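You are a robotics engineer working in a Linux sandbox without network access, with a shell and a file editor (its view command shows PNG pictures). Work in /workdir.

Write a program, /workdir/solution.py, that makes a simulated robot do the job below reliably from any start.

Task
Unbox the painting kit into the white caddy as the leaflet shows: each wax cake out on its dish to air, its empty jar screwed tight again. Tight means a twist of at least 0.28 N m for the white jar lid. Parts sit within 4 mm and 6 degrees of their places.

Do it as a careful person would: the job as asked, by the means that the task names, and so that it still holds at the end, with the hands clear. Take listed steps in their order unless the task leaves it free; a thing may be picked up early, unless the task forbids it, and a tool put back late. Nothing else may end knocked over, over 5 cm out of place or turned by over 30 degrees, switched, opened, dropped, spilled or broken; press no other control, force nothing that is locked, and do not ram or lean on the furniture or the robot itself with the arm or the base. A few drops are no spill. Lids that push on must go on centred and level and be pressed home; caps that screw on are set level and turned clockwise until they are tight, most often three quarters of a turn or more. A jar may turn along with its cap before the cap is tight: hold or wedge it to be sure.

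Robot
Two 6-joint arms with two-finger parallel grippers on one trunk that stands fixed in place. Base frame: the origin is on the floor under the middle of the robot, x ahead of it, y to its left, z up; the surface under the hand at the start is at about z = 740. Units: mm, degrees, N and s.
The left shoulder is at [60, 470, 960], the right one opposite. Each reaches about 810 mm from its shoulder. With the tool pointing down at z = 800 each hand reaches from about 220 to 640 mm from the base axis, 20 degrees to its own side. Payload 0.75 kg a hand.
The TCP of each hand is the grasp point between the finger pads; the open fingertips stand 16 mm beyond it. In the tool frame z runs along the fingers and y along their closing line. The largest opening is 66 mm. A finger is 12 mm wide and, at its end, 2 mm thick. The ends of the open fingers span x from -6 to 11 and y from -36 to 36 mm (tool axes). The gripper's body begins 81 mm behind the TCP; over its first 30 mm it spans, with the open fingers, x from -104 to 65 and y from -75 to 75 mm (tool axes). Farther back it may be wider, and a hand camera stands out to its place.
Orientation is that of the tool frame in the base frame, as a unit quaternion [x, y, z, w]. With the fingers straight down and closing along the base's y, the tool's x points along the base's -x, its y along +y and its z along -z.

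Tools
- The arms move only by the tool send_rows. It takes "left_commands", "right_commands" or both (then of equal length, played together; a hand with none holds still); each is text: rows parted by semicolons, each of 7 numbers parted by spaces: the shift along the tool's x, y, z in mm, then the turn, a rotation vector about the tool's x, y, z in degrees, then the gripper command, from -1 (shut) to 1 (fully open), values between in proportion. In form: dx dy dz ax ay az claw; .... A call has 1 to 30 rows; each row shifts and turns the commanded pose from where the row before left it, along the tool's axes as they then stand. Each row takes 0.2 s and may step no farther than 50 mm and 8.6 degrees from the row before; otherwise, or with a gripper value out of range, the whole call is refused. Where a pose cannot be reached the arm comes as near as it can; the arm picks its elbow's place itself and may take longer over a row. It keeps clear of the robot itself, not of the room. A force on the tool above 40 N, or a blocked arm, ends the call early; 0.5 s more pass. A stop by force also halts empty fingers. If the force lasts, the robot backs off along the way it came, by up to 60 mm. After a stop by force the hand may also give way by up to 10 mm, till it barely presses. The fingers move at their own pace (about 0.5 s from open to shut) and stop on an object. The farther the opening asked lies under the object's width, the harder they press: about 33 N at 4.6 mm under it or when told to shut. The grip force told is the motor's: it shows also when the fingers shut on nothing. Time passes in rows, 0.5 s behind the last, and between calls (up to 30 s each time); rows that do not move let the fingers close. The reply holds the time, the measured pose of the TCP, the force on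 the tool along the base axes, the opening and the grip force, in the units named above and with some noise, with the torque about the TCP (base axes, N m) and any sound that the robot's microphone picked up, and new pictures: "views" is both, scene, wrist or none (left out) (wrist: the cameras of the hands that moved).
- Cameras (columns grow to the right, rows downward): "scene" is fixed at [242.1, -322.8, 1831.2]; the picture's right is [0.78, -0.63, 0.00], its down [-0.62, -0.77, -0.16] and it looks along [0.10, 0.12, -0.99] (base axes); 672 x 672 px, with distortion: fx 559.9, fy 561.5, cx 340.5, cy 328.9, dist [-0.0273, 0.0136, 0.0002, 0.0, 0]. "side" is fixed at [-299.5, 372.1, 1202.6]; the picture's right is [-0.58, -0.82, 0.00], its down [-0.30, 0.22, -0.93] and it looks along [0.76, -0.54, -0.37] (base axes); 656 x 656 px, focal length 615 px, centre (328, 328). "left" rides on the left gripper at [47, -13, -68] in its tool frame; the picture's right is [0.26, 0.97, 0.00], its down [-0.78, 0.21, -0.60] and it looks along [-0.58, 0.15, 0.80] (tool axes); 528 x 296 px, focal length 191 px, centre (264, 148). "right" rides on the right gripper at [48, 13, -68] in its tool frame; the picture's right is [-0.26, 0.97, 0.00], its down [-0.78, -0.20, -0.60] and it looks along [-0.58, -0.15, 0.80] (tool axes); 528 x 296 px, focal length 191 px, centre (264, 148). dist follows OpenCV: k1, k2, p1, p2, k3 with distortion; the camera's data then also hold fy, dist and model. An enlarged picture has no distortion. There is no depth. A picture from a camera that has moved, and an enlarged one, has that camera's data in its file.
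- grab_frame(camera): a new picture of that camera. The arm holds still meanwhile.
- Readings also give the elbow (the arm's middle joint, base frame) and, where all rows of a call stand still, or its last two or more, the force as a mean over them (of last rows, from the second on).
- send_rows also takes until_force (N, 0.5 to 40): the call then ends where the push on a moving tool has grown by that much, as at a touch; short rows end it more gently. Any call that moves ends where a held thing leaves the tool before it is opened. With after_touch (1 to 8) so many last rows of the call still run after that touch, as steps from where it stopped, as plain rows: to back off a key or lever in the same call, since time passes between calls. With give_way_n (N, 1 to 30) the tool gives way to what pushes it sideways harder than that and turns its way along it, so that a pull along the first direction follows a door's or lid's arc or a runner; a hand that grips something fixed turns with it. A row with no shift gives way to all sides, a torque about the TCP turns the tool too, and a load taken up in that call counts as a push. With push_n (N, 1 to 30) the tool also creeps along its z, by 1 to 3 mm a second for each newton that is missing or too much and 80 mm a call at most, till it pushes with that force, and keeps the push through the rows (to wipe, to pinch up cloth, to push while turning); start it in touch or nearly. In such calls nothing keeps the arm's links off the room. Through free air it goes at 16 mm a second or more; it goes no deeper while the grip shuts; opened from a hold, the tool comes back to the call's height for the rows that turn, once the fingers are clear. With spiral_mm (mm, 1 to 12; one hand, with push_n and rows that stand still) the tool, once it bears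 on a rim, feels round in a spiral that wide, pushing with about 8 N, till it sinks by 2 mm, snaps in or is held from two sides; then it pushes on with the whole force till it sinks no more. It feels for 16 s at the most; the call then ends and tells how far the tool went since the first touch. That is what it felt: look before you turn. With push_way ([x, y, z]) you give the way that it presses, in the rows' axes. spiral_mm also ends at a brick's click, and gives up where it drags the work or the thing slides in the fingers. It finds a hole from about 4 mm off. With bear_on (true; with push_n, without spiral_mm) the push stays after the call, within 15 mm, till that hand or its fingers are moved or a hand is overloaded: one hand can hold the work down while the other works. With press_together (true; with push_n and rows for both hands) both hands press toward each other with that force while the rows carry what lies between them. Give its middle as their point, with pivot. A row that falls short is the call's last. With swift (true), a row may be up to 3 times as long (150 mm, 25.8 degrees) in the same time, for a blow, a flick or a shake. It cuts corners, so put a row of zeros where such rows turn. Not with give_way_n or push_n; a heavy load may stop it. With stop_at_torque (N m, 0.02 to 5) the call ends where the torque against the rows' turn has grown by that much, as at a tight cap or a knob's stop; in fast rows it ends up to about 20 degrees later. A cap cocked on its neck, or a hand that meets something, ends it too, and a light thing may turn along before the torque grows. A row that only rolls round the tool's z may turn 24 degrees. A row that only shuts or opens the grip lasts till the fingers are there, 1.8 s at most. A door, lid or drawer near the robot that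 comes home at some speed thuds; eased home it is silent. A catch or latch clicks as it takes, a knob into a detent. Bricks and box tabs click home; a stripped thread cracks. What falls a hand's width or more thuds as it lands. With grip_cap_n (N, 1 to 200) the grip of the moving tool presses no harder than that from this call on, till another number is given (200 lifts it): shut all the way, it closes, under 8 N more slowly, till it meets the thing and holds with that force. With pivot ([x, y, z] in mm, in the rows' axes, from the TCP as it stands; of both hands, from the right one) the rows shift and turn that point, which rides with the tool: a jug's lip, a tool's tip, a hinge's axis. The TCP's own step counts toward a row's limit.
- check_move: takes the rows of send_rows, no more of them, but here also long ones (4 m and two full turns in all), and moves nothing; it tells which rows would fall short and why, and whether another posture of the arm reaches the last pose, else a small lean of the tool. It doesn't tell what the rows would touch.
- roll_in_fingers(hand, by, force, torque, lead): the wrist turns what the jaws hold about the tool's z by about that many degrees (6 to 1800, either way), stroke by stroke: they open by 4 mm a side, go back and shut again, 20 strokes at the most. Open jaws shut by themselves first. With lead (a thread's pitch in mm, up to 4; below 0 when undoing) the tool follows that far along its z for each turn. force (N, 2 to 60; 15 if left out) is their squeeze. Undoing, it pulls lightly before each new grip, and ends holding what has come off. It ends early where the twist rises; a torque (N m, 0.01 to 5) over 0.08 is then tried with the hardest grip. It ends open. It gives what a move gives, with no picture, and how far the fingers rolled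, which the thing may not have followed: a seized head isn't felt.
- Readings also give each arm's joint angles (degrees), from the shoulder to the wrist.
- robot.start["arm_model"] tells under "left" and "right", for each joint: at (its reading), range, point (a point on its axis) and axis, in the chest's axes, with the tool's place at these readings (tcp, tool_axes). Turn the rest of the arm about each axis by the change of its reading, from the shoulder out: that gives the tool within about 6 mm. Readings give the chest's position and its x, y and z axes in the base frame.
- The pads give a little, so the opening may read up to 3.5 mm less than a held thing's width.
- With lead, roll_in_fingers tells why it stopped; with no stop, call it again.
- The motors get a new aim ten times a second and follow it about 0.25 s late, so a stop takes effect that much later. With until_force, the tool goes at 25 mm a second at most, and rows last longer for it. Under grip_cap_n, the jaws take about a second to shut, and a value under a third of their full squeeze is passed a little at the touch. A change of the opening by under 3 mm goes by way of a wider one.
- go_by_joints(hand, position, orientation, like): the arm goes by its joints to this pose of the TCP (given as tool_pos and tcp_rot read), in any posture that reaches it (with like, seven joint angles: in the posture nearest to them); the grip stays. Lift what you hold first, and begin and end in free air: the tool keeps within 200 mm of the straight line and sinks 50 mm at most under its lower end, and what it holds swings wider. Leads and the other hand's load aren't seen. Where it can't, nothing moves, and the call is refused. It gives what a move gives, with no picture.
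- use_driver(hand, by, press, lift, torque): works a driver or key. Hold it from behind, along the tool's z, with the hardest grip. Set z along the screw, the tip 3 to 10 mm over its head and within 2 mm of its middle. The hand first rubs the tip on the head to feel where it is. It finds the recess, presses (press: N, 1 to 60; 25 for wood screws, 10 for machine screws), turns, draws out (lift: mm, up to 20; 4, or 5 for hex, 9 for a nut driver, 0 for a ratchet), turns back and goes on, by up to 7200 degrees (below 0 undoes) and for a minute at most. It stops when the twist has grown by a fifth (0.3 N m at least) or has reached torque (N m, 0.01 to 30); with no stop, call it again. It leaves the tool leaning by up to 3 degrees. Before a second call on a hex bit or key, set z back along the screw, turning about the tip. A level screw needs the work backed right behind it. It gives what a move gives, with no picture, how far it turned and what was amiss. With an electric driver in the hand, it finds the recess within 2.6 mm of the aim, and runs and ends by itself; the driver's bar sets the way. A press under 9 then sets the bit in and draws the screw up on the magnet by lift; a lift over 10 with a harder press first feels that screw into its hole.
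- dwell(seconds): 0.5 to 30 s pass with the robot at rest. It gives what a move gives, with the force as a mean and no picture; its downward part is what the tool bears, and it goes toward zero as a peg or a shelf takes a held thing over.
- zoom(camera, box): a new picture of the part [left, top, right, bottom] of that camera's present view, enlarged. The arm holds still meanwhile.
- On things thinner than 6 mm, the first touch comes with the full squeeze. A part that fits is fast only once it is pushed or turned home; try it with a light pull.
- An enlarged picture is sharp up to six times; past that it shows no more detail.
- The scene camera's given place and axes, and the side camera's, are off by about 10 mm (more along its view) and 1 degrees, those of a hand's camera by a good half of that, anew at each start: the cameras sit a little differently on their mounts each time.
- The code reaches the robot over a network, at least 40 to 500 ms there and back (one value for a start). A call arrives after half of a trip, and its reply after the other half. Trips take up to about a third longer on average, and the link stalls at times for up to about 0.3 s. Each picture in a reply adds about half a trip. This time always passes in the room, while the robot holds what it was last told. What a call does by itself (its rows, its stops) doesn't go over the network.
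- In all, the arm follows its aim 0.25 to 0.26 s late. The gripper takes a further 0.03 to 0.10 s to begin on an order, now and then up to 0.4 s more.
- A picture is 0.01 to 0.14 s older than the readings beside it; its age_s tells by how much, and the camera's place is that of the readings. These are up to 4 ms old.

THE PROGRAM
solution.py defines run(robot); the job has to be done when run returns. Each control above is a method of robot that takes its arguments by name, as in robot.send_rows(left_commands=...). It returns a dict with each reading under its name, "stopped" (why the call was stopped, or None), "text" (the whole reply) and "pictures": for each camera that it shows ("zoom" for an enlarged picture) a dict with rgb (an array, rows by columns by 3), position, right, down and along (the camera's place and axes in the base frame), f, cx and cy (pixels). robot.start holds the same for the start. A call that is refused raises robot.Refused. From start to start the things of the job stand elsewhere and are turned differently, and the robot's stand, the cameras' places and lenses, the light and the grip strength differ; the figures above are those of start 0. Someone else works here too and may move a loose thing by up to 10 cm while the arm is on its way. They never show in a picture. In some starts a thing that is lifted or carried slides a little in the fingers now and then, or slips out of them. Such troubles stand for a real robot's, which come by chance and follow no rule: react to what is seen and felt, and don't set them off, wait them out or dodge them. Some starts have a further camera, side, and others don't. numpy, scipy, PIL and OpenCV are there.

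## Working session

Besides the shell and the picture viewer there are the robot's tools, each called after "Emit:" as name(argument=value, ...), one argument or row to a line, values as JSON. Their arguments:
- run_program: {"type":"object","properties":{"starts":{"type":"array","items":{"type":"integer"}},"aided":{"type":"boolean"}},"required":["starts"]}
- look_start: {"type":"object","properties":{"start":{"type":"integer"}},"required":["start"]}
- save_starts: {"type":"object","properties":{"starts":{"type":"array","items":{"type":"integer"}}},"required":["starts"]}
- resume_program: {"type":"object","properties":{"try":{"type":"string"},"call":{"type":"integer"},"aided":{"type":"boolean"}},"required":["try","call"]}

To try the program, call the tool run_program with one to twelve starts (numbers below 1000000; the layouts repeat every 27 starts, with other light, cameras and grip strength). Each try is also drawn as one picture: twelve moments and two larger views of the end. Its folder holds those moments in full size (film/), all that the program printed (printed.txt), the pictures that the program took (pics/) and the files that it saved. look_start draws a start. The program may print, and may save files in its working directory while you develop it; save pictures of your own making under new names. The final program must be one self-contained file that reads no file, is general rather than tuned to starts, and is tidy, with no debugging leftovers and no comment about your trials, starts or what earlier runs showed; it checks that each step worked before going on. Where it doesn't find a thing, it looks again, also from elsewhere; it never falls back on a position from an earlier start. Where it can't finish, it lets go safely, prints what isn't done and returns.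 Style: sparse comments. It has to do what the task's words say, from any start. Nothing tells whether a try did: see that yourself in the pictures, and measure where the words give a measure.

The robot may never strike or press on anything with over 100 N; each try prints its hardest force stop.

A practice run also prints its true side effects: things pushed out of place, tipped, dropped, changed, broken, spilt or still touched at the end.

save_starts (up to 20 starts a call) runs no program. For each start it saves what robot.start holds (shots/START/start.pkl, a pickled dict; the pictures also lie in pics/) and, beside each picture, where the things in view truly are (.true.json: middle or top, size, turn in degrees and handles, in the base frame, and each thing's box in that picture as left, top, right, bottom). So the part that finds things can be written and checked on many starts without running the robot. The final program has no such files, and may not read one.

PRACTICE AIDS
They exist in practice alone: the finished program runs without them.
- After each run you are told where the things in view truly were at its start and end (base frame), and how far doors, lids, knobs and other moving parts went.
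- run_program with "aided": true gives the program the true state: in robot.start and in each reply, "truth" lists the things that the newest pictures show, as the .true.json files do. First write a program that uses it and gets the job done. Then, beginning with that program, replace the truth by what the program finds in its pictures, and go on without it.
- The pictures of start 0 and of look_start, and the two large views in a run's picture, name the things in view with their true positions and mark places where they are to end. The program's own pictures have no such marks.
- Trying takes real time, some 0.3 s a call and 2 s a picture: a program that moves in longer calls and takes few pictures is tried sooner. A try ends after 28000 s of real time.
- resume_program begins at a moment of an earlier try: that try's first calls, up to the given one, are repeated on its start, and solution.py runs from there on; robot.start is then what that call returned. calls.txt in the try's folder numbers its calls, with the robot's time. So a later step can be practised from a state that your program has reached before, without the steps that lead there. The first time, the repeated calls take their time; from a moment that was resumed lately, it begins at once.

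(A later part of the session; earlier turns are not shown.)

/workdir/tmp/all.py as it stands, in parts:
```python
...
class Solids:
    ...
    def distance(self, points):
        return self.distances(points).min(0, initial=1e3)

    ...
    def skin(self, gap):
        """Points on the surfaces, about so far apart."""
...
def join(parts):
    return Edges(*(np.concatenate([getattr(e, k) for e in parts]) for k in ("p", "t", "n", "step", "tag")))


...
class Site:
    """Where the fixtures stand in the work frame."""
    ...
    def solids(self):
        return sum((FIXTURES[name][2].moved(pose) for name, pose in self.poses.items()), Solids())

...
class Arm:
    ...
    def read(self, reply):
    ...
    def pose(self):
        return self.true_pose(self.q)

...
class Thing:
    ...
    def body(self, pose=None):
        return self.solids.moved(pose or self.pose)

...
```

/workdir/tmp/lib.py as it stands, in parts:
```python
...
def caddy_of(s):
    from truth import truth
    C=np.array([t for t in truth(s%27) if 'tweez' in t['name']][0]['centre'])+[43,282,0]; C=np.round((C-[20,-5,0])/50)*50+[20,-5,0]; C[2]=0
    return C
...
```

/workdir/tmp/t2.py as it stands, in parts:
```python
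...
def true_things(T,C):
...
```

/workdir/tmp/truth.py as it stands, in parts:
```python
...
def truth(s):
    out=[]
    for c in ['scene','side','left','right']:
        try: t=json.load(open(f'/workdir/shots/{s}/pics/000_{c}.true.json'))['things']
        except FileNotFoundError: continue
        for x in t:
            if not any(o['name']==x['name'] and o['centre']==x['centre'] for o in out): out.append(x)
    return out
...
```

```bash
cd /workdir; cat src/a_geom.py src/c_model.py; cat tmp/t7.py; cat tmp/s.sh; cat tmp/lib.py | head -60
```

```text
import contextlib
import functools
import itertools

import cv2
import numpy as np
from scipy import ndimage
from scipy.optimize import lsq_linear
from scipy.spatial.transform import Rotation

X, Y, Z = np.eye(3)
NEVER = 1e6
DOWN = np.diag([-1.0, 1.0, -1.0])
SIDE = {"left": 1.0, "right": -1.0}


class Trouble(Exception):
    """A step did not work out."""


def vec(*a):
    return np.array(a, float)


def norm(v):
    return float(np.linalg.norm(v))


def unit(v):
    v = np.asarray(v, float)
    return v / (np.linalg.norm(v, axis=-1, keepdims=True) + 1e-12)


def rot(v):
    """Rotation matrix of a rotation vector in degrees."""
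    return cv2.Rodrigues(np.radians(np.asarray(v, float)))[0]


def rotvec(R):
    return np.degrees(Rotation.from_matrix(R).as_rotvec())


def angle(a, b):
    return float(np.degrees(np.arccos(np.clip(unit(a) @ unit(b), -1, 1))))


def swing(a, b):
    """The least rotation that takes direction a to direction b."""
    axis = np.cross(unit(a), unit(b))
    return rot(unit(axis if norm(axis) > 1e-9 else across(a)[0]) * angle(a, b))


def across(a):
    u = unit(np.cross(a, X if abs(unit(a)[0]) < 0.8 else Y))
    return u, np.cross(unit(a), u)


def wrap(deg, period=360.0):
    return (deg + period / 2) % period - period / 2


def heading(v):
    return float(np.degrees(np.arctan2(v[1], v[0])))


def flat(deg):
    return vec(np.cos(np.radians(deg)), np.sin(np.radians(deg)), 0)


class Pose:
    def __init__(self, p=(0, 0, 0), R=None):
        self.p = np.array(p, float)
        self.R = np.eye(3) if R is None else np.array(R, float)

    def __mul__(self, other):
        return Pose(self.p + self.R @ other.p, self.R @ other.R)

    def __call__(self, points):
        return np.asarray(points, float) @ self.R.T + self.p

    def inv(self):
        return Pose(-self.R.T @ self.p, self.R.T)

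    def shifted(self, d):
        return Pose(self.p + d, self.R)

    def nudged(self, x):
        """Shifted by x[:3] and turned in place by x[3:], both along the outer frame's axes."""
        return Pose(self.p + x[:3], rot(x[3:6]) @ self.R)

    def minus(self, other):
        return np.r_[self.p - other.p, rotvec(self.R @ other.R.T)]

    def toward(self, other, t):
        return self.nudged(other.minus(self) * t)


def planar(x, y, turn):
    return Pose((x, y, 0), rot(Z * turn))


class Solids:
    """Boxes and cylinders, by centre, axes and half sizes; a cylinder lies along its own z."""

    def __init__(self, centre=(), axes=(), half=(), is_round=()):
        self.centre, self.half = np.reshape(centre, (-1, 3)), np.reshape(half, (-1, 3))
        self.axes, self.is_round = np.reshape(axes, (-1, 3, 3)), np.array(is_round, bool)

    def __add__(self, other):
        return Solids(*(np.concatenate([getattr(s, k) for s in (self, other)]) for k in ("centre", "axes", "half", "is_round")))

    def __getitem__(self, k):
        return Solids(self.centre[k], self.axes[k], self.half[k], self.is_round[k])

    def moved(self, pose):
        return Solids(pose(self.centre), pose.R @ self.axes, self.half, self.is_round)

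    def local(self, points):
        return (np.asarray(points, float)[None] - self.centre[:, None]) @ self.axes

    def distances(self, points):
        """Signed distance from each solid to each point."""
        d = np.abs(self.local(points))
        d[self.is_round, :, 0] = np.hypot(d[self.is_round, :, 0], d[self.is_round, :, 1])
        d[self.is_round, :, 1] = -1e3
        d -= self.half[:, None]
        return np.sqrt((np.maximum(d, 0) ** 2).sum(2)) + np.minimum(d.max(2), 0)

    def distance(self, points):
        return self.distances(points).min(0, initial=1e3)

    def near(self, point, reach):
        return self[self.distances([point])[:, 0] < reach]

    def top(self, points, grow=0.0):
        """The height of the highest upright solid under or over each point."""
        d = np.abs(self.local(points)[..., :2]) - self.half[:, None, :2]
        return np.where((d < grow).all(2), (self.centre[:, 2] + self.half[:, 2])[:, None], 0).max(0)

    def skin(self, gap):
        """Points on the surfaces, about so far apart."""
        parts = []
        for centre, axes, half, is_round in zip(self.centre, self.axes, self.half, self.is_round):
            grid = np.stack(np.meshgrid(*[np.linspace(-1, 1, int(2 * h / gap) + 2) for h in half]), -1).reshape(-1, 3)
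            grid = grid[np.abs(grid).max(1) > 0.999]
            if is_round:
                grid[:, :2] = unit(grid[:, :2]) * np.abs(grid[:, :2]).max(1, keepdims=True)
            parts.append(grid * half @ axes.T + centre)
        return np.vstack(parts)

    def hides(self, points, eye, slack=0.7):
        p = self.local(points)
        d = self.local([eye]) - p
        d[np.abs(d) < 1e-9] = 1e-9
        half = np.maximum(self.half * np.where(self.is_round[:, None], (0.85, 0.85, 1), 1) - slack, 0.1)[:, None]
        a, b = (-half - p) / d, (half - p) / d
        enter, leave = np.minimum(a, b).max(2), np.maximum(a, b).min(2)
        return ((leave > np.maximum(enter, 0)) & (enter < 1)).any(0)


def box(x, y, z):
    spans = np.array([x, y, z], float)
    return Solids(spans.mean(1), np.eye(3), np.abs(spans[:, 1] - spans[:, 0]) / 2, [False])


def cylinder(radius, low, high):
    return Solids(Z * (low + high) / 2, np.eye(3), (radius, radius, (high - low) / 2), [True])


def open_box(hx, hy, wall, low, floor, high):
    x, y = (-hx, hx), (-hy, hy)
    walls = [box((s * hx, s * (hx - wall)), y, (low, high)) + box(x, (s * hy, s * (hy - wall)), (low, high)) for s in (1, -1)]
    return sum(walls, box(x, y, (low, floor)))


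# ---------------------------------------------------------------- the caddy, the board and the cartons
# The work frame starts under the caddy's middle, with x toward its tall rail and the base frame's heights.

TABLE, BOARD, FLOOR, RIM, DECK, RAIL, RACK = 740.0, 749.0, 753.0, 769.0, 765.0, 801.0, 771.0
COLOUR_SIDE = {"pink": 1.0, "blue": -1.0}
DISH = {c: vec(-61, 36 * s, DECK) for c, s in COLOUR_SIDE.items()}
TUBE_HOLE = {c: vec(65, 105 * s, RAIL) for c, s in COLOUR_SIDE.items()}
PEN_HOLE = {c: vec(65, 52 * s, RAIL) for c, s in COLOUR_SIDE.items()}
WELLS = [vec(-61, 105 * s, DECK) for s in (1, -1)]
BEDS = [vec(-1, 62 * s, DECK) for s in (1, -1)]
SLOT = vec(65, 0, RAIL)
CARTON_HALF, BOARD_HALF = (138.0, 108.0), (160.0, 400.0)
RINGS = [(c, place[c], r) for c in COLOUR_SIDE for place, r in ((DISH, 17.0), (TUBE_HOLE, 13.4), (PEN_HOLE, 6.9))]


def sides(half):
    return (X, Y, half[0], half[1]), (-X, Y, half[0], half[1]), (Y, X, half[1], half[0]), (-Y, X, half[1], half[0])


def caddy_edges():
    parts = [rectangle(SLOT, 3.25, 5.75, BLACK, WHITE, 1.5), rectangle(vec(67.5, 0, RAIL), 22.5, 135, WHITE, None, 6)]
    for colour, centre, r in RINGS:
        count = int(2 * r) + 16
        parts += [circle(centre + 0.3 * Z, r + 4.3, RING[colour], WHITE, count),
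                  circle(centre + 0.3 * Z, r + 0.9, WHITE, RING[colour], count, FINE)]
    for s, well, bed in zip((1, -1), WELLS, BEDS):
        parts += [circle(well, 19.85, SHADE, WHITE, 36), rectangle(bed, 25.2, 45.2, SHADE, WHITE, 5),
                  segment((-90, 135 * s, DECK), (45, 135 * s, DECK), s * Y, WHITE, None, 22)]
    return join(parts + [segment((-90, -135, DECK), (-90, 135, DECK), -X, WHITE, None, 44)])


def carton_edges(eye):
    parts = []
    for out, along, reach, half in sides(CARTON_HALF):
        for face, inset, foot, colour in ((out, 0.0, (0.0, 750.6), WOOD), (-out, 3.1, (4.8, FLOOR), CREAM)):
            p = out * (reach - inset - 1.4 * (face @ out)) + Z * (RIM - 1.3)
            k = unit(np.cross(along, eye - p))
            p = p + 1.4 * k * np.sign(k @ face)
            low = out * (reach - foot[0]) + Z * foot[1]
            if (eye - low) @ face > 0:
                p = low
            parts.append(segment(p - along * (half - 14), p + along * (half - 14), face, PURPLE, colour, 22))
    return join(parts)


def board_edges(eye):
    parts = []
    for out, along, reach, half in sides(BOARD_HALF):
        p = out * reach + Z * (BOARD - 0.9)
        e = segment(p - along * half, p + along * half, out, WOOD, GREEN, int(half / 8))
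        parts.append(e if (eye - p) @ out < 0 else e[:0])
    return join(parts)


CADDY_EDGES = caddy_edges()
CARTON_SOLIDS = open_box(*CARTON_HALF, 3, BOARD, FLOOR, RIM)
RACK_SOLIDS = sum((box((x, x + 7), (-77, 77), (FLOOR, RACK)) for x in (-67, 8)), Solids())
RACK_SOLIDS += sum((box((x, x + 7), (y - 2.5, y + 2.5), (RACK, 778)) for x in (-67, 8) for y in (-66, -44, 44, 66)), Solids())
RACK_TOP = box((-67, 15), (-77, 77), (FLOOR, RACK))
FIXTURES = {
    "caddy": (Pose(), lambda eye: CADDY_EDGES, box((-90, 90), (-135, 135), (BOARD, DECK)) + box((45, 90), (-135, 135), (BOARD, RAIL))),
    "board": (Pose((-25, 0, 0)), board_edges, box((-160, 160), (-400, 400), (TABLE, BOARD)) + box((-235, 900), (-900, 900), (600, TABLE))),
    "left carton": (Pose((-25, 282, 0)), carton_edges, CARTON_SOLIDS),
    "right carton": (Pose((-25, -282, 0)), carton_edges, CARTON_SOLIDS + RACK_SOLIDS)}


class Site:
    """Where the fixtures stand in the work frame."""

    def __init__(self):
        self.poses = {name: entry[0] for name, entry in FIXTURES.items()}
        self.clutter = Solids()

    def solids(self):
        return sum((FIXTURES[name][2].moved(pose) for name, pose in self.poses.items()), Solids())

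    def edges(self, view, names=FIXTURES, margin=-40):
        """The fixtures' edges that the view should show."""
        eye = view.pose.p
        e = join([FIXTURES[n][1](self.poses[n].inv()(eye)).moved(self.poses[n]) for n in names])
        e = e[view.inside(view.project(e.p), margin) & ((e.p - eye) @ view.pose.R[:, 2] > 25)]
        e = e[(e.tag != FINE) | (view.f / np.linalg.norm(e.p - eye, axis=1) > 2.2)]
        return e[~(self.solids() + self.clutter).hides(e.p, eye, 1.4)]

    def marks(self):
        """Points on the coloured rings and on the cartons' walls, by colour."""
        marks = {c: self.poses["caddy"](np.vstack([circle(p, r + 2.6, WHITE, None, 16).p for k, p, r in RINGS if k == c]))
                 for c in COLOUR_SIDE}
        wall = rectangle(Z * 762, 136, 106, WHITE, None, 16).p
        return dict(marks, purple=np.vstack([self.poses[side + " carton"](wall) for side in SIDE]))

    def fit_camera(self, view, spread, reaches=(6, 4, 2.5, 2), start=np.zeros(6)):
        """Fits a nudge of the view's pose to the fixtures."""
        base = view.pose
        view.pose = base.nudged(start)
        e, view.pose = self.edges(view), base
        if len(e) < 10:
            return None
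        return fit_edges(lambda x: [(view, e, base.nudged(x), True)], start, spread, reaches, np.zeros(6))

    def search_camera(self, view, spread, turn):
        """As fit_camera, for a view whose pose may be off by several degrees."""
        maps = {k: np.sqrt(cv2.GaussianBlur(m.astype(np.float32), (0, 0), 0.014 * view.f)) for k, m in mark_maps(view.img).items()}
        grid = np.linspace(-turn, turn, 2 * int(turn / 1.6) + 3)
        turns = np.stack(np.meshgrid(grid, grid, grid), -1).reshape(-1, 3)
        Rs = Rotation.from_rotvec(np.radians(turns)).as_matrix() @ view.pose.R
        score = np.zeros(len(turns))
        for name, points in self.marks().items():
            d = (points - view.pose.p) @ Rs
            uv = d[..., :2] / np.maximum(d[..., 2:], 1e-3) * view.f + view.c
            score += (view.sample(uv, maps[name]) * view.inside(uv)).sum(1)
        fits = []
        for _ in range(6):
            best = turns[score.argmax()]
            score[np.linalg.norm(turns - best, axis=1) < 3] = -1
            fits.append(self.fit_camera(view, spread, (10, 9, 7, 5, 4, 3, 2, 2), np.r_[0, 0, 0, best]))
        return max((f for f in fits if f), key=lambda f: f.count, default=None)

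    def colour_gain(self, views):
        """The factors that give the cartons' floors their known colour."""
        grid = np.mgrid[-115:116:10, -85:86:10, FLOOR:FLOOR + 1].reshape(3, -1).T
        points = np.vstack([self.poses[side + " carton"](grid) for side in SIDE])
        seen = np.vstack([v.sample(v.project(points))[v.open_at(v.project(points))] for v in views])
        seen = seen[seen.sum(1) > np.percentile(seen.sum(1), 45)] if len(seen) > 40 else CREAM[None]
        return CREAM / np.median(seen, 0)


def chroma(img):
    level = np.log(cv2.GaussianBlur(img, (0, 0), 0.7) + 12)
    return level[..., 0] - level[..., 1], level[..., 2] - level[..., 1], level.mean(2)


def mark_maps(img):
    red, blue, light = chroma(img)
    red, blue = red - np.median(red) + 0.05, blue - np.median(blue) - 0.08
    return {"pink": np.clip((np.minimum(red - 0.12, blue + 0.02)) / 0.1, 0, 1) * (light > 4.6) * (blue < red),
            "blue": np.clip((blue - red - 0.3) / 0.2, 0, 1) * (blue > 0.1),
            "purple": np.clip(np.minimum(blue - 0.05, red - 0.08) / 0.1, 0, 1) * (light < 4.8)}


def find_layout(view, cell=4.0):
    """A rough pose of the work frame in the base frame from an overhead view, and how well it matches."""
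    def features(img):
        red, blue, light = chroma(img.astype(np.float32))
        return np.dstack([2 * red, blue, 0.25 * np.maximum(light, np.median(light) - 0.3)])

    x, y = np.mgrid[-210:161:cell, -424:425:cell]
    pattern = np.tile(GREEN, x.shape + (1,))
    pattern[(np.abs(x + 25) < BOARD_HALF[0]) & (np.abs(y) < BOARD_HALF[1])] = WOOD
    pattern[(np.abs(x) < 90) & (np.abs(y) < 135)] = WHITE
    for rim, colour in ((1, PURPLE), (-6, CREAM)):
        pattern[(np.abs(x + 25) < CARTON_HALF[0] + rim) & (np.abs(np.abs(y) - 282) < CARTON_HALF[1] + rim)] = colour
    pattern, best = features(pattern), (-1, None)
    grid = np.mgrid[-460:461:cell, -800:801:cell, 0:1].transpose(1, 2, 3, 0)[:, :, 0]
    for turn in np.arange(-45, 46, 1.5):
        frame = planar(470, 0, turn)
        match = cv2.matchTemplate(features(view.sample(view.project(frame(grid) + Z * 760))), pattern, cv2.TM_CCOEFF_NORMED)
        _, score, _, (j, i) = cv2.minMaxLoc(match)
        if score > best[0]:
            best = score, frame * Pose(grid[i, j] - (x[0, 0], y[0, 0], 0))
    return best[::-1]
__name__='x'; exec(open('/workdir/tmp/t2.py').read()); import time
class Fake:
    def __init__(s,d): s.start=pickle.load(open('shots/0/start.pkl','rb'))
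def offline(d):
    rig=Rig(Fake(d)); s=int(d.split('start')[1]); rig.from_base=Pose(-caddy_of(s)); inv=Inventory(rig); v=mosaic_of(d)
    inv.overhead.mosaic=lambda: v; inv.overhead.refine=lambda v:None
    return rig,inv,v
def err(th,T):
    c=[t for t in T if t.name==th.name]
    if th.pose is None: return 'MISSING'
    if not c: return 'none'
    pose=th.pose; t=min(c,key=lambda t:norm(t.pose.p-pose.p)); tilt=angle(pose.R[:,2],Z)
    return f"d{np.round(pose.p-t.pose.p,1)} tilt {tilt:.0f}/{t.t['tilt']}" if norm(pose.p-t.pose.p)>2 or abs(tilt-t.t['tilt'])>3 else ''
if sys.argv[1]=='survey':
  for d in sys.argv[2:]:
    rig,inv,v=offline(d); T=survey_truth(d); t0=time.time(); inv.survey()
    print(d[-7:],f'{time.time()-t0:.0f}s',*[f'{t.name}: {err(t,T)};' for t in inv.things if err(t,T)],[(n,p.p) for n,p in rig.site.poses.items() if p is not FIXTURES[n][0]])
    pickle.dump(([(t.pose and (t.pose.p,t.pose.R),t.level) for t in inv.things],inv.planner.foreign),open(d+'/inv.pkl','wb'))
    im=u8(cv2.resize(v.img,None,fx=.25,fy=.25,interpolation=cv2.INTER_AREA)); g=np.argwhere((inv.planner.foreign>0)&(inv.planner.foreign<6))*4-FIELD
    for u in (v.project(np.c_[g,np.full(len(g),740)])/4).astype(int): cv2.circle(im,tuple(u.tolist()),1,(255,0,0),-1)
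    show(im,'f'+d[-2:])
def loaded(d):
    rig,inv,v=offline(d); P,F=pickle.load(open(d+'/inv.pkl','rb')); inv.planner.foreign=F
    for t,(p,l) in zip(inv.things,P): t.pose=p and Pose(*p); t.level=l
    return rig,inv
def tilt(T): return f"{angle(T.R[:,2],-Z)*np.sign(T.R[2,0]):.0f}"
if sys.argv[1]=='plan':
  for d in sys.argv[2:]:
    rig,inv=loaded(d); P=inv.planner; t0=time.time(); out=[]
    for th in inv.things:
        for k in range(4):
            if th.pose is None or th.placed: break
            m=P.next_transfer(th)
            if m is None: out.append(th.name+' NONE'); break
            out.append(f"{m.thing.name[0]}{m.thing.noun.split()[-1]}:{m.arm.name[0].upper()}{tilt(m.pick.tool)}/{tilt(m.drop.tool)}{'' if m.final else '>'} {m.pick.cost:.0f}+{m.drop.cost:.0f}")
            m.thing.pose=m.goal; m.thing.placed=m.final; m.thing.level=True
    print(d[-7:],caddy_of(int(d[-2:]))[:2],f'{time.time()-t0:.0f}s',' | '.join(out))
#!/bin/bash
# s.sh RUNPREFIX: short digest of each try
for d in /workdir/runs/$1*; do echo "== $(basename $d) $(tail -1 $d/printed.txt | cut -c1-100)"; grep -h "^TROUBLE\|^   !\|CRASH\|Error\|^END\|FELT\|ease False\|=> down\|NOT FIXED" $d/out.txt | grep -v "\['stops so far: [0-9]*'\]\|went since" | sed 's/; the commanded pose.*//; s/NOT FIXED.*/NOT FIXED/' | cut -c1-${2:-110}; done
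import glob,pickle
src=''.join(open(f).read() for f in sorted(glob.glob('/workdir/src/[a-y]_*.py')))
exec(compile(src,'/workdir/tmp/all.py','exec'),globals())
open('/workdir/tmp/all.py','w').write(src)
import sys; sys.path.insert(0,'/workdir/tmp')
from mont import mont
np.set_printoptions(suppress=True,linewidth=200,precision=2)
def draw(v,e,pose=None,ok=None,k=1,im=None):
    if im is None:
        im=np.clip(v.img,0,255).astype(np.uint8); im=cv2.resize(im,None,fx=k,fy=k,interpolation=cv2.INTER_CUBIC)
    uv=(v.project(e.p if hasattr(e,'p') else e,pose)+0.5)*k-0.5
    for i,u in enumerate(uv):
        if np.abs(u).max()<5000: cv2.circle(im,tuple(int(round(a*16)) for a in u),14,(0,255,0) if ok is None or ok[i] else (255,0,0),-1,cv2.LINE_AA,4)
    return im
def caddy_of(s):
    from truth import truth
    C=np.array([t for t in truth(s%27) if 'tweez' in t['name']][0]['centre'])+[43,282,0]; C=np.round((C-[20,-5,0])/50)*50+[20,-5,0]; C[2]=0
    return C
def mosaic_of(d):
    K=pickle.load(open(d+'/keep.pkl','rb')); R=K['pose'][1]
    v=View(dict(rgb=K['img'],f=K['f'],cx=K['c'][0]+.5,cy=K['c'][1]+.5,position=K['pose'][0],right=R[:,0],down=R[:,1],along=R[:,2])); v.hidden=K['hidden'].astype(np.float32)
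    return v
def u8(img): return np.clip(img,0,255).astype(np.uint8)
def show(im,name='m'): cv2.imwrite(f'/workdir/tmp/{name}.png',np.ascontiguousarray(u8(im)[...,::-1]))
```

```bash
cd /workdir; cat src/b_edges.py; cat tmp/t2.py tmp/truth.py; ls runs/
```

```text
# ---------------------------------------------------------------- pictures and edge fitting

WHITE = vec(225, 225, 220)
WOOD = vec(190, 155, 100)
CREAM = vec(215, 200, 175)
PURPLE = vec(85, 58, 110)
LILAC = vec(175, 135, 195)
BLACK = vec(35, 35, 35)
SHADE = vec(140, 140, 135)
GREEN = vec(175, 190, 185)
RING = {"pink": vec(240, 140, 185), "blue": vec(65, 105, 205)}
PLASTIC = {"pink": vec(235, 115, 165), "blue": vec(35, 85, 200)}
WAX = {"pink": vec(240, 110, 115), "blue": vec(70, 140, 215)}
HUE = "hue"
FINE, ROUGH, CREASE = 1, 2, 3


class View:
    """A picture without distortion; pose takes camera axes (right, down, along) to the base frame."""

    def __init__(self, pic, gain=1.0):
        rgb = np.ascontiguousarray(pic["rgb"])
        self.f, self.c = float(pic["f"]), vec(pic["cx"] - 0.5, pic["cy"] - 0.5)
        if pic.get("dist") is not None:
            K = np.array([[self.f, 0, self.c[0]], [0, pic.get("fy", self.f), self.c[1]], [0, 0, 1]])
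            square = K.copy()
            square[1, 1] = self.f
            rgb = cv2.undistort(rgb, K, np.asarray(pic["dist"], float), None, square)
        self.img = (rgb * gain).astype(np.float32)
        self.size = vec(rgb.shape[1], rgb.shape[0])
        u, _, vt = np.linalg.svd(np.stack([pic["right"], pic["down"], pic["along"]], 1))
        self.told = Pose(pic["position"], u @ vt)
        self.pose = self.told
        self.hidden = np.zeros(rgb.shape[:2], np.float32)
        self.tints, self.chroma, self.shade, self.caddy = {}, None, 0.0, Pose()

    def tint(self, thing):
        if thing.name not in self.tints:
            self.chroma = self.chroma or chroma(self.img)
            self.tints[thing.name] = thing.tint(*self.chroma, self.shade).astype(np.float32)
        return self.tints[thing.name]

    def project(self, points, pose=None):
        pose = pose or self.pose
        d = (np.asarray(points, float) - pose.p) @ pose.R
        return d[..., :2] / np.maximum(d[..., 2:], 1e-3) * self.f + self.c

    def inside(self, uv, margin=3):
        return ((uv > margin) & (uv < self.size - 1 - margin)).all(-1)

    def open_at(self, uv):
        return self.inside(uv, 4) & (self.sample(uv, self.hidden) < 0.5)

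    def sample(self, uv, img=None):
        uv = np.clip(np.asarray(uv), -1e4, 1e4).astype(np.float32)
        img = self.img if img is None else img
        grid = np.resize(uv, (uv.size // 2048 + 1, min(uv.size // 2 + 1, 1024), 2))
        out = cv2.remap(img, grid, None, cv2.INTER_LINEAR, borderMode=cv2.BORDER_REPLICATE)
        return out.reshape(-1, *img.shape[2:])[:uv.size // 2].reshape(uv.shape[:-1] + img.shape[2:])

    def scale(self, point):
        """Pixels per millimetre at a point."""
        return self.f / max((np.asarray(point) - self.pose.p) @ self.pose.R[:, 2], 1.0)


class Edges:
    """Points on edges, with tangent t, outward direction n and the step in log colour along n."""

    def __init__(self, p, t, n, step, tag=0):
        self.p = np.asarray(p, float).reshape(-1, 3)
        self.t, self.n, self.step = (np.broadcast_to(a, self.p.shape).astype(float) for a in (t, n, step))
        self.tag = np.broadcast_to(tag, len(self.p)).copy()

    def __len__(self):
        return len(self.p)

    def __getitem__(self, k):
        return Edges(self.p[k], self.t[k], self.n[k], self.step[k], self.tag[k])

    def __add__(self, other):
        return join([self, other])

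    def moved(self, pose):
        return Edges(pose(self.p), self.t @ pose.R.T, self.n @ pose.R.T, self.step, self.tag)


def join(parts):
    return Edges(*(np.concatenate([getattr(e, k) for e in parts]) for k in ("p", "t", "n", "step", "tag")))


def contrast(inner, outer):
    """Colour step across an edge. With no outer colour any step will do; with HUE, light and shade don't count."""
    if outer is HUE:
        step = contrast(inner, vec(195, 188, 172))
        return step - step.mean()
    return np.zeros(3) if outer is None else np.log((outer + 10) / (inner + 10))


def circle(centre, radius, inner, outer, count=32, tag=0, axis=Z):
    u, v = across(axis)
    a = np.arange(count)[:, None] * 2 * np.pi / count
    n = np.cos(a) * u + np.sin(a) * v
    return Edges(np.asarray(centre) + radius * n, np.cross(unit(axis), n), n, contrast(inner, outer), tag)


def segment(a, b, out, inner, outer, count, tag=0):
    a, b = np.asarray(a, float), np.asarray(b, float)
    s = (np.arange(count)[:, None] + 1.0) / (count + 1)
    return Edges(a + s * (b - a), unit(b - a), out, contrast(inner, outer), tag)


def rectangle(centre, hx, hy, inner, outer, gap=5.0, tag=0, trim=0.0):
    parts = []
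    for out, along, reach, half in ((X, Y, hx, hy), (-X, Y, hx, hy), (Y, X, hy, hx), (-Y, X, hy, hx)):
        mid, half = np.asarray(centre) + out * reach, half - trim
        parts.append(segment(mid - along * half, mid + along * half, out, inner, outer, max(3, int(2 * half / gap)), tag))
    return join(parts)


def image_normals(view, e, pose=None):
    uv = view.project(e.p, pose)
    t = unit(view.project(e.p + 0.2 * e.t, pose) - uv)
    n = np.stack([t[:, 1], -t[:, 0]], 1)
    n *= np.where(((view.project(e.p + 0.2 * e.n, pose) - uv) * n).sum(1) < 0, -1, 1)[:, None]
    return uv, t, n


def match_edges(view, e, reach, pose=None):
    """For each model edge point, the best edge across it: image point, normal, weight, and whether it is in view."""
    uv, t, n = image_normals(view, e, pose)
    s = np.arange(-np.ceil(reach) - 3, np.ceil(reach) + 3.01, 0.5)
    line = uv[:, None] + s[None, :, None] * n[:, None]
    profile = sum(view.sample(line + k * t[:, None]) for k in (-1, 0, 1)) / 3
    level = np.log(profile + 10)
    step = level[:, 6:] - level[:, :-6]
    want = unit(e.step)[:, None]
    along = (step * want).sum(2)
    rest = step - along[..., None] * want
    size = np.linalg.norm(e.step, axis=1)[:, None]
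    by_hue = (np.abs(e.step.sum(1, keepdims=True)) < 1e-6) & (size > 0)
    stray = np.linalg.norm(rest - np.where(by_hue, 1.0, 0.6)[..., None] * rest.mean(2, keepdims=True), axis=2)
    rise = profile[:, 5:-1] - profile[:, 1:-5]
    sharp = by_hue * (rise * want).sum(2) + np.where(by_hue, 0.4 * np.maximum(want[..., 0] - 0.2, 0), 1.0) * np.linalg.norm(rise, axis=2)
    free = np.linalg.norm(step, axis=2)
    score = np.where(size > 0, np.minimum(along, 1.3 * size) - np.where(by_hue, 0.25, 0.7) * stray, np.minimum(free, 0.5))
    peak = np.zeros_like(sharp, bool)
    peak[:, 1:-1] = (sharp[:, 1:-1] >= sharp[:, :-2]) & (sharp[:, 1:-1] > sharp[:, 2:])
    s = s[3:-3]
    peak &= np.abs(s) <= reach + 0.5
    peak &= view.sample(line[:, 3:-3], view.hidden) < 0.5
    rated = np.where(peak, score * (1 - 0.5 * (s / (reach + 1)) ** 2), -1)
    k, rows = np.clip(rated.argmax(1), 1, len(s) - 2), np.arange(len(e))
    a, b, c = sharp[rows, k - 1], sharp[rows, k], sharp[rows, k + 1]
    offset = s[k] + 0.5 * np.clip(0.5 * (a - c) / np.minimum(a - 2 * b + c, -1e-6), -1, 1)
    seen = view.open_at(uv)
    weight = np.clip(score[rows, k] / np.maximum(0.4 * size[:, 0], 0.12), 0, 1) * (rated[rows, k] > 0.05) * seen
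    return uv + offset[:, None] * n, n, weight, seen


class Fit:
    """Result of fit_edges: parameters, their covariance, and the share of the edges in view that were found."""

    def __init__(self, x, cov, found, seen, tags):
        self.x, self.cov, self.found, self.seen, self.tags = x, cov, found, seen, tags
        self.count = int(found.sum())
        self.share = self.count / max(seen.sum(), 1)


def fit_edges(scene, x, spread, reaches=(6, 4, 2.5, 2), prior=None, noise=1.2):
    """Adjusts x till the edges lie on those of the pictures; scene(x) lists (view, edges, camera pose, in sight)."""
    x = np.array(x, float)
    centre = x.copy() if prior is None else np.asarray(prior, float)
    spread = np.asarray(spread, float)
    pull = np.diag(spread ** -2.0) if spread.ndim == 1 else np.linalg.inv(spread)

    def points(x):
        return np.concatenate([v.project(e.p, pose) for v, e, pose, _ in scene(x)])

    for reach in reaches:
        now = scene(x)
        found = [match_edges(v, e, reach, pose) for v, e, pose, _ in now]
        target, n, weight, seen = (np.concatenate(a) for a in zip(*found))
        sight = np.concatenate([np.broadcast_to(s, len(e)) for _, e, _, s in now])
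        tags = np.concatenate([e.tag for _, e, _, _ in now])
        slack = np.where(tags == ROUGH, 1.8, 1.0)
        weight, seen, uv = weight * sight, seen & sight, points(x)
        J = np.stack([((points(x + 0.02 * d) - uv) * n).sum(1) / 0.02 for d in np.eye(len(x))], 1)
        gap = ((target - uv) * n).sum(1)
        dx = np.zeros(len(x))
        for width in np.geomspace(reach, max(0.2 * reach, 0.6), 6):
            w = weight / (1 + ((gap - J @ dx) / (width * slack)) ** 2) ** 2 / (noise * slack) ** 2
            info = J.T @ (J * w[:, None]) + pull
            dx = np.linalg.solve(info, J.T @ (w * gap) + pull @ (centre - x))
        x = x + dx
    return Fit(x, np.linalg.inv(info), (weight > 0.3) & (np.abs(gap - J @ dx) < 1.2 * slack), seen, tags)
exec(open('/workdir/tmp/lib.py').read())
from truth import truth
def true_things(T,C):
    out=[]
    lids=[t for t in T if 'lid' in t['name']]
    for t in T:
        n=t['name']; c=np.array(t['centre'])-C; col=n.split()[0]
        R=about_z(t['yaw'])@about_y(t['tilt'])
        if 'cake' in n: th=Cake(col)
        elif n=='wax jar':
            th=Jar(); 
            if t['tilt'] and lids:
                l=min(lids,key=lambda l:norm(np.array(l['centre'])-t['centre'])); d=np.array(l['centre'])-t['centre']; R=about_z(heading(d))@about_y(t['tilt'])
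            c=c+R[:,2]*1.5
        elif 'tray' in n: th=Tray()
        elif 'tube' in n: th=Tube(col)
        elif 'pen' in n: th=Pen(col); R=about_y(-90)
        elif 'tweez' in n: th=Tweezers(); R=about_y(-90)
        else: continue
        th.pose=Pose(c,R); th.t=t; out.append(th)
    return out
def survey_truth(d):
    s=int(d.split('start')[1]); K=pickle.load(open(d+'/keep.pkl','rb'))
    return true_things(K['truth'][1] if 'truth' in K else truth(s%27),caddy_of(s))
def crop(v,th,pose=None,k=3,r=60,ok=None,e=None):
    pose=pose or th.pose
    u=v.project(pose.p).astype(int); e=th.outline(pose.inv()(v.pose.p)).moved(pose) if e is None else e
    import copy; w=copy.copy(v); a=np.clip(u-r,0,v.size.astype(int)-2*r); w.img=v.img[a[1]:a[1]+2*r,a[0]:a[0]+2*r]; w.c=v.c-a
    return draw(w,e,ok=ok,k=k)
if __name__=='__main__':
  ims=[]
  for s in (30,32,43):
    d=f'runs/012_start{s}'; v=mosaic_of(d)
    T=survey_truth(d)
    for th in T:
        if s==30 or isinstance(th,(Tube,Jar)) and th.t['tilt']==0 or isinstance(th,Tray) and s==32: ims.append(crop(v,th,r=120 if th.half>50 else 90 if isinstance(th,Tray) else 60,k=1.5 if th.half>50 else 2 if isinstance(th,Tray) else 3))
  mont(ims[:20],5,'tmp/m.png')
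import json,glob
def truth(s):
    out=[]
    for c in ['scene','side','left','right']:
        try: t=json.load(open(f'/workdir/shots/{s}/pics/000_{c}.true.json'))['things']
        except FileNotFoundError: continue
        for x in t:
            if not any(o['name']==x['name'] and o['centre']==x['centre'] for o in out): out.append(x)
    return out
if __name__=='__main__':
  import collections
  d=collections.defaultdict(list)
  for s in range(27):
    for x in truth(s): d[x['name']].append((s,[int(v) for v in x['centre']],int(x['yaw']),x['tilt']))
  for k,v in d.items():
    print(k)
    print('  '+'; '.join(f"{s}:{c[0]},{c[1]},{c[2]} y{y}"+(f' T{t}' if t else '') for s,c,y,t in v))
003_start1
004_start4
005_start2
005_start6
006_start2
006_start6
007_start0
007_start1
007_start3
008_start0
009_start0
010_start0
011_start27
011_start28
012_start29
012_start30
012_start31
012_start32
012_start34
012_start35
012_start36
012_start37
012_start39
012_start42
012_start43
012_start45
013_start27
013_start33
014_start27
015_start27
016_start27
016_start28
016_start33
017_start28
017_start33
018_start33
018_start38
019_start33
019_start38
020_start29
020_start42
021_start29
022_start27
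022_start29
022_start30
022_start32
023_start27
023_start32
023_start33
023_start35
024_start29
024_start31
024_start39
024_start45
025_start29
025_start34
025_start35
025_start36
025_start37
025_start43
026_start29
026_start34
026_start35
026_start42
026_start43
026_start44
027_start28
027_start33
027_start38
027_start40
027_start41
027_start46
027_start47
027_start48
027_start49
027_start50
027_start51
027_start52
```

```bash
cd /workdir; cat > tmp/t30.py <<'E'
__name__='x'; exec(open('/workdir/tmp/t2.py').read())
for s in range(27):
    T=true_things(truth(s),caddy_of(s))
    out=[]
    for t in T:
        if isinstance(t,(Cake,Jar,Tube,Tray)):
            others=[o for o in T if o is not t]
            site=Site().solids()
            sk=t.pose(t.solids.skin(3))
            g=[(o.body().distance(sk).min(),o.name) for o in others]
            g=[f'{n} {d:.1f}' for d,n in sorted(g) if d<8]
            if g and isinstance(t,Cake): out.append(f'{t.name}@{t.pose.p.round()}: '+', '.join(g))
    print(s,caddy_of(s)[:2],len(T),' | '.join(out))
E
python3 tmp/t30.py; cat src/d_kin.py | sed -n 60,105p
```

```text
0 [ 470. -155.] 11 
1 [420. -55.] 11 
2 [420. -55.] 11 blue wax cake@[-100.  233.  762.]: jar -5.5
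3 [420. -55.] 11 pink wax cake@[-104.  331.  758.]: jar 2.1
4 [ 470. -105.] 11 pink wax cake@[-103.  328.  758.]: lilac tray -2.0
5 [470. -55.] 11 pink wax cake@[-105.  330.  758.]: jar 4.2
6 [520. -55.] 11 
7 [470. -55.] 11 
8 [420. -55.] 11 blue wax cake@[-105.  234.  758.]: lilac tray 5.0
9 [420. -55.] 11 blue wax cake@[-113.  236.  758.]: jar -0.7
10 [420. -55.] 10 
11 [420. -55.] 11 pink wax cake@[-105.  330.  758.]: jar 4.0
12 [ 520. -105.] 11 
13 [ 470. -105.] 11 pink wax cake@[-105.  330.  758.]: lilac tray 2.7
14 [ 420. -105.] 11 pink wax cake@[-105.  330.  758.]: jar 6.1
15 [420. -55.] 11 pink wax cake@[-104.  333.  758.]: jar 2.4
16 [420. -55.] 11 
17 [420. -55.] 11 pink wax cake@[-108.  327.  758.]: jar 0.7
18 [ 470. -105.] 11 pink wax cake@[-105.  330.  762.]: lilac tray 0.0
19 [420. -55.] 11 
20 [420. -55.] 11 
21 [420. -55.] 11 pink wax cake@[-106.  330.  758.]: lilac tray 0.7, jar 7.0
22 [ 470. -105.] 11 blue wax cake@[-107.  234.  762.]: lilac tray 0.0
23 [470. -55.] 11 
24 [470. -55.] 11 blue wax cake@[-105.  234.  758.]: jar 4.9, jar 6.1
25 [520. -55.] 11 
26 [ 470. -105.] 11 blue wax cake@[-109.  231.  758.]: jar 7.2
    lift = np.degrees(np.arccos((UPPER ** 2 + length ** 2 - FORE ** 2) / (2 * UPPER * length)))
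    bend = np.degrees(np.arccos((length ** 2 - UPPER ** 2 - FORE ** 2) / (2 * UPPER * FORE)))
    q1, q2 = np.degrees(np.arccos(d[2] / length)) - lift - ELBOW_BEND, bend + ELBOW_BEND
    W = (about_z(-side * q0) @ about_y(q1 + q2)).T @ pose.R
    q4 = np.degrees(np.arccos(np.clip(W[2, 2], -1, 1)))
    q3, q5 = -side * np.degrees(np.arctan2(W[1, 2], W[0, 2])), -side * np.degrees(np.arctan2(W[2, 1], -W[2, 0]))
    q = vec(q0, q1, q2, q3, q4, q5)
    flipped = vec(q0, q1, q2, wrap(q3 + 180), -q4, wrap(q5 + 180))
    if near is None:
        return flipped if abs(q3) > 105 else q
    q = flipped if near[4] < 0 else q
    q[[3, 5]] = near[[3, 5]] + wrap(q[[3, 5]] - near[[3, 5]])
    return q


def finger_point(s, width, x, y, back):
    """A point of finger s, y out from its inner face and back from its tip, in the tool frame."""
    return vec(x, s * (width / 2 + y + 0.097 * back), TIP - back)


def finger_edges(width, eye, length=26.0):
    parts = []
    for s in (1, -1):
        near, far, outer = (finger_point(s, width, x, y, 0) for x, y in ((8.3, 0), (-1.65, 0), (8.3, 1.55)))
        parts += [segment(outer, finger_point(s, width, 8.3 + 0.195 * length, 1.55 + 0.354 * length, length),
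                          X + s * Y, BLACK, WHITE, 24), segment(near, outer, X + Z, BLACK, WHITE, 2)]
        if s * eye[1] < width / 2 - 3:
            parts += [segment(near, far, -s * Y, BLACK, WHITE, 8),
                      segment(far, finger_point(s, width, -1.65 - 0.355 * length, 0, length), -s * Y, BLACK, WHITE, 24)]
    return join(parts)


def finger_section(s, width, back):
    thick = np.interp(back, (0, 38, 55, 75), (1.6, 15.5, 30, 34))
    near, far = 8.3 + 0.2 * back + np.interp(back, (38, 55), (0, 3)), -1.7 - 0.355 * min(back, 50)
    inner = -0.097 * back * (back > 45)
    return np.array([finger_point(s, width, x, y, back) for x in (near, far) for y in (inner, thick)])


def finger_mask(view, tool, width, grow=3):
    mask = np.zeros(view.img.shape[:2], np.uint8)
    for s in (1, -1):
        for a, b in ((0, 38), (38, 55), (55, 68)):
            uv = view.project(tool(np.vstack([finger_section(s, width, a), finger_section(s, width, b)])))
            cv2.fillConvexPoly(mask, cv2.convexHull(np.clip(uv, -3000, 3000).round().astype(np.int32)), 1)
    return cv2.dilate(mask, np.ones((2 * grow + 1,) * 2, np.uint8)).astype(np.float32)
```

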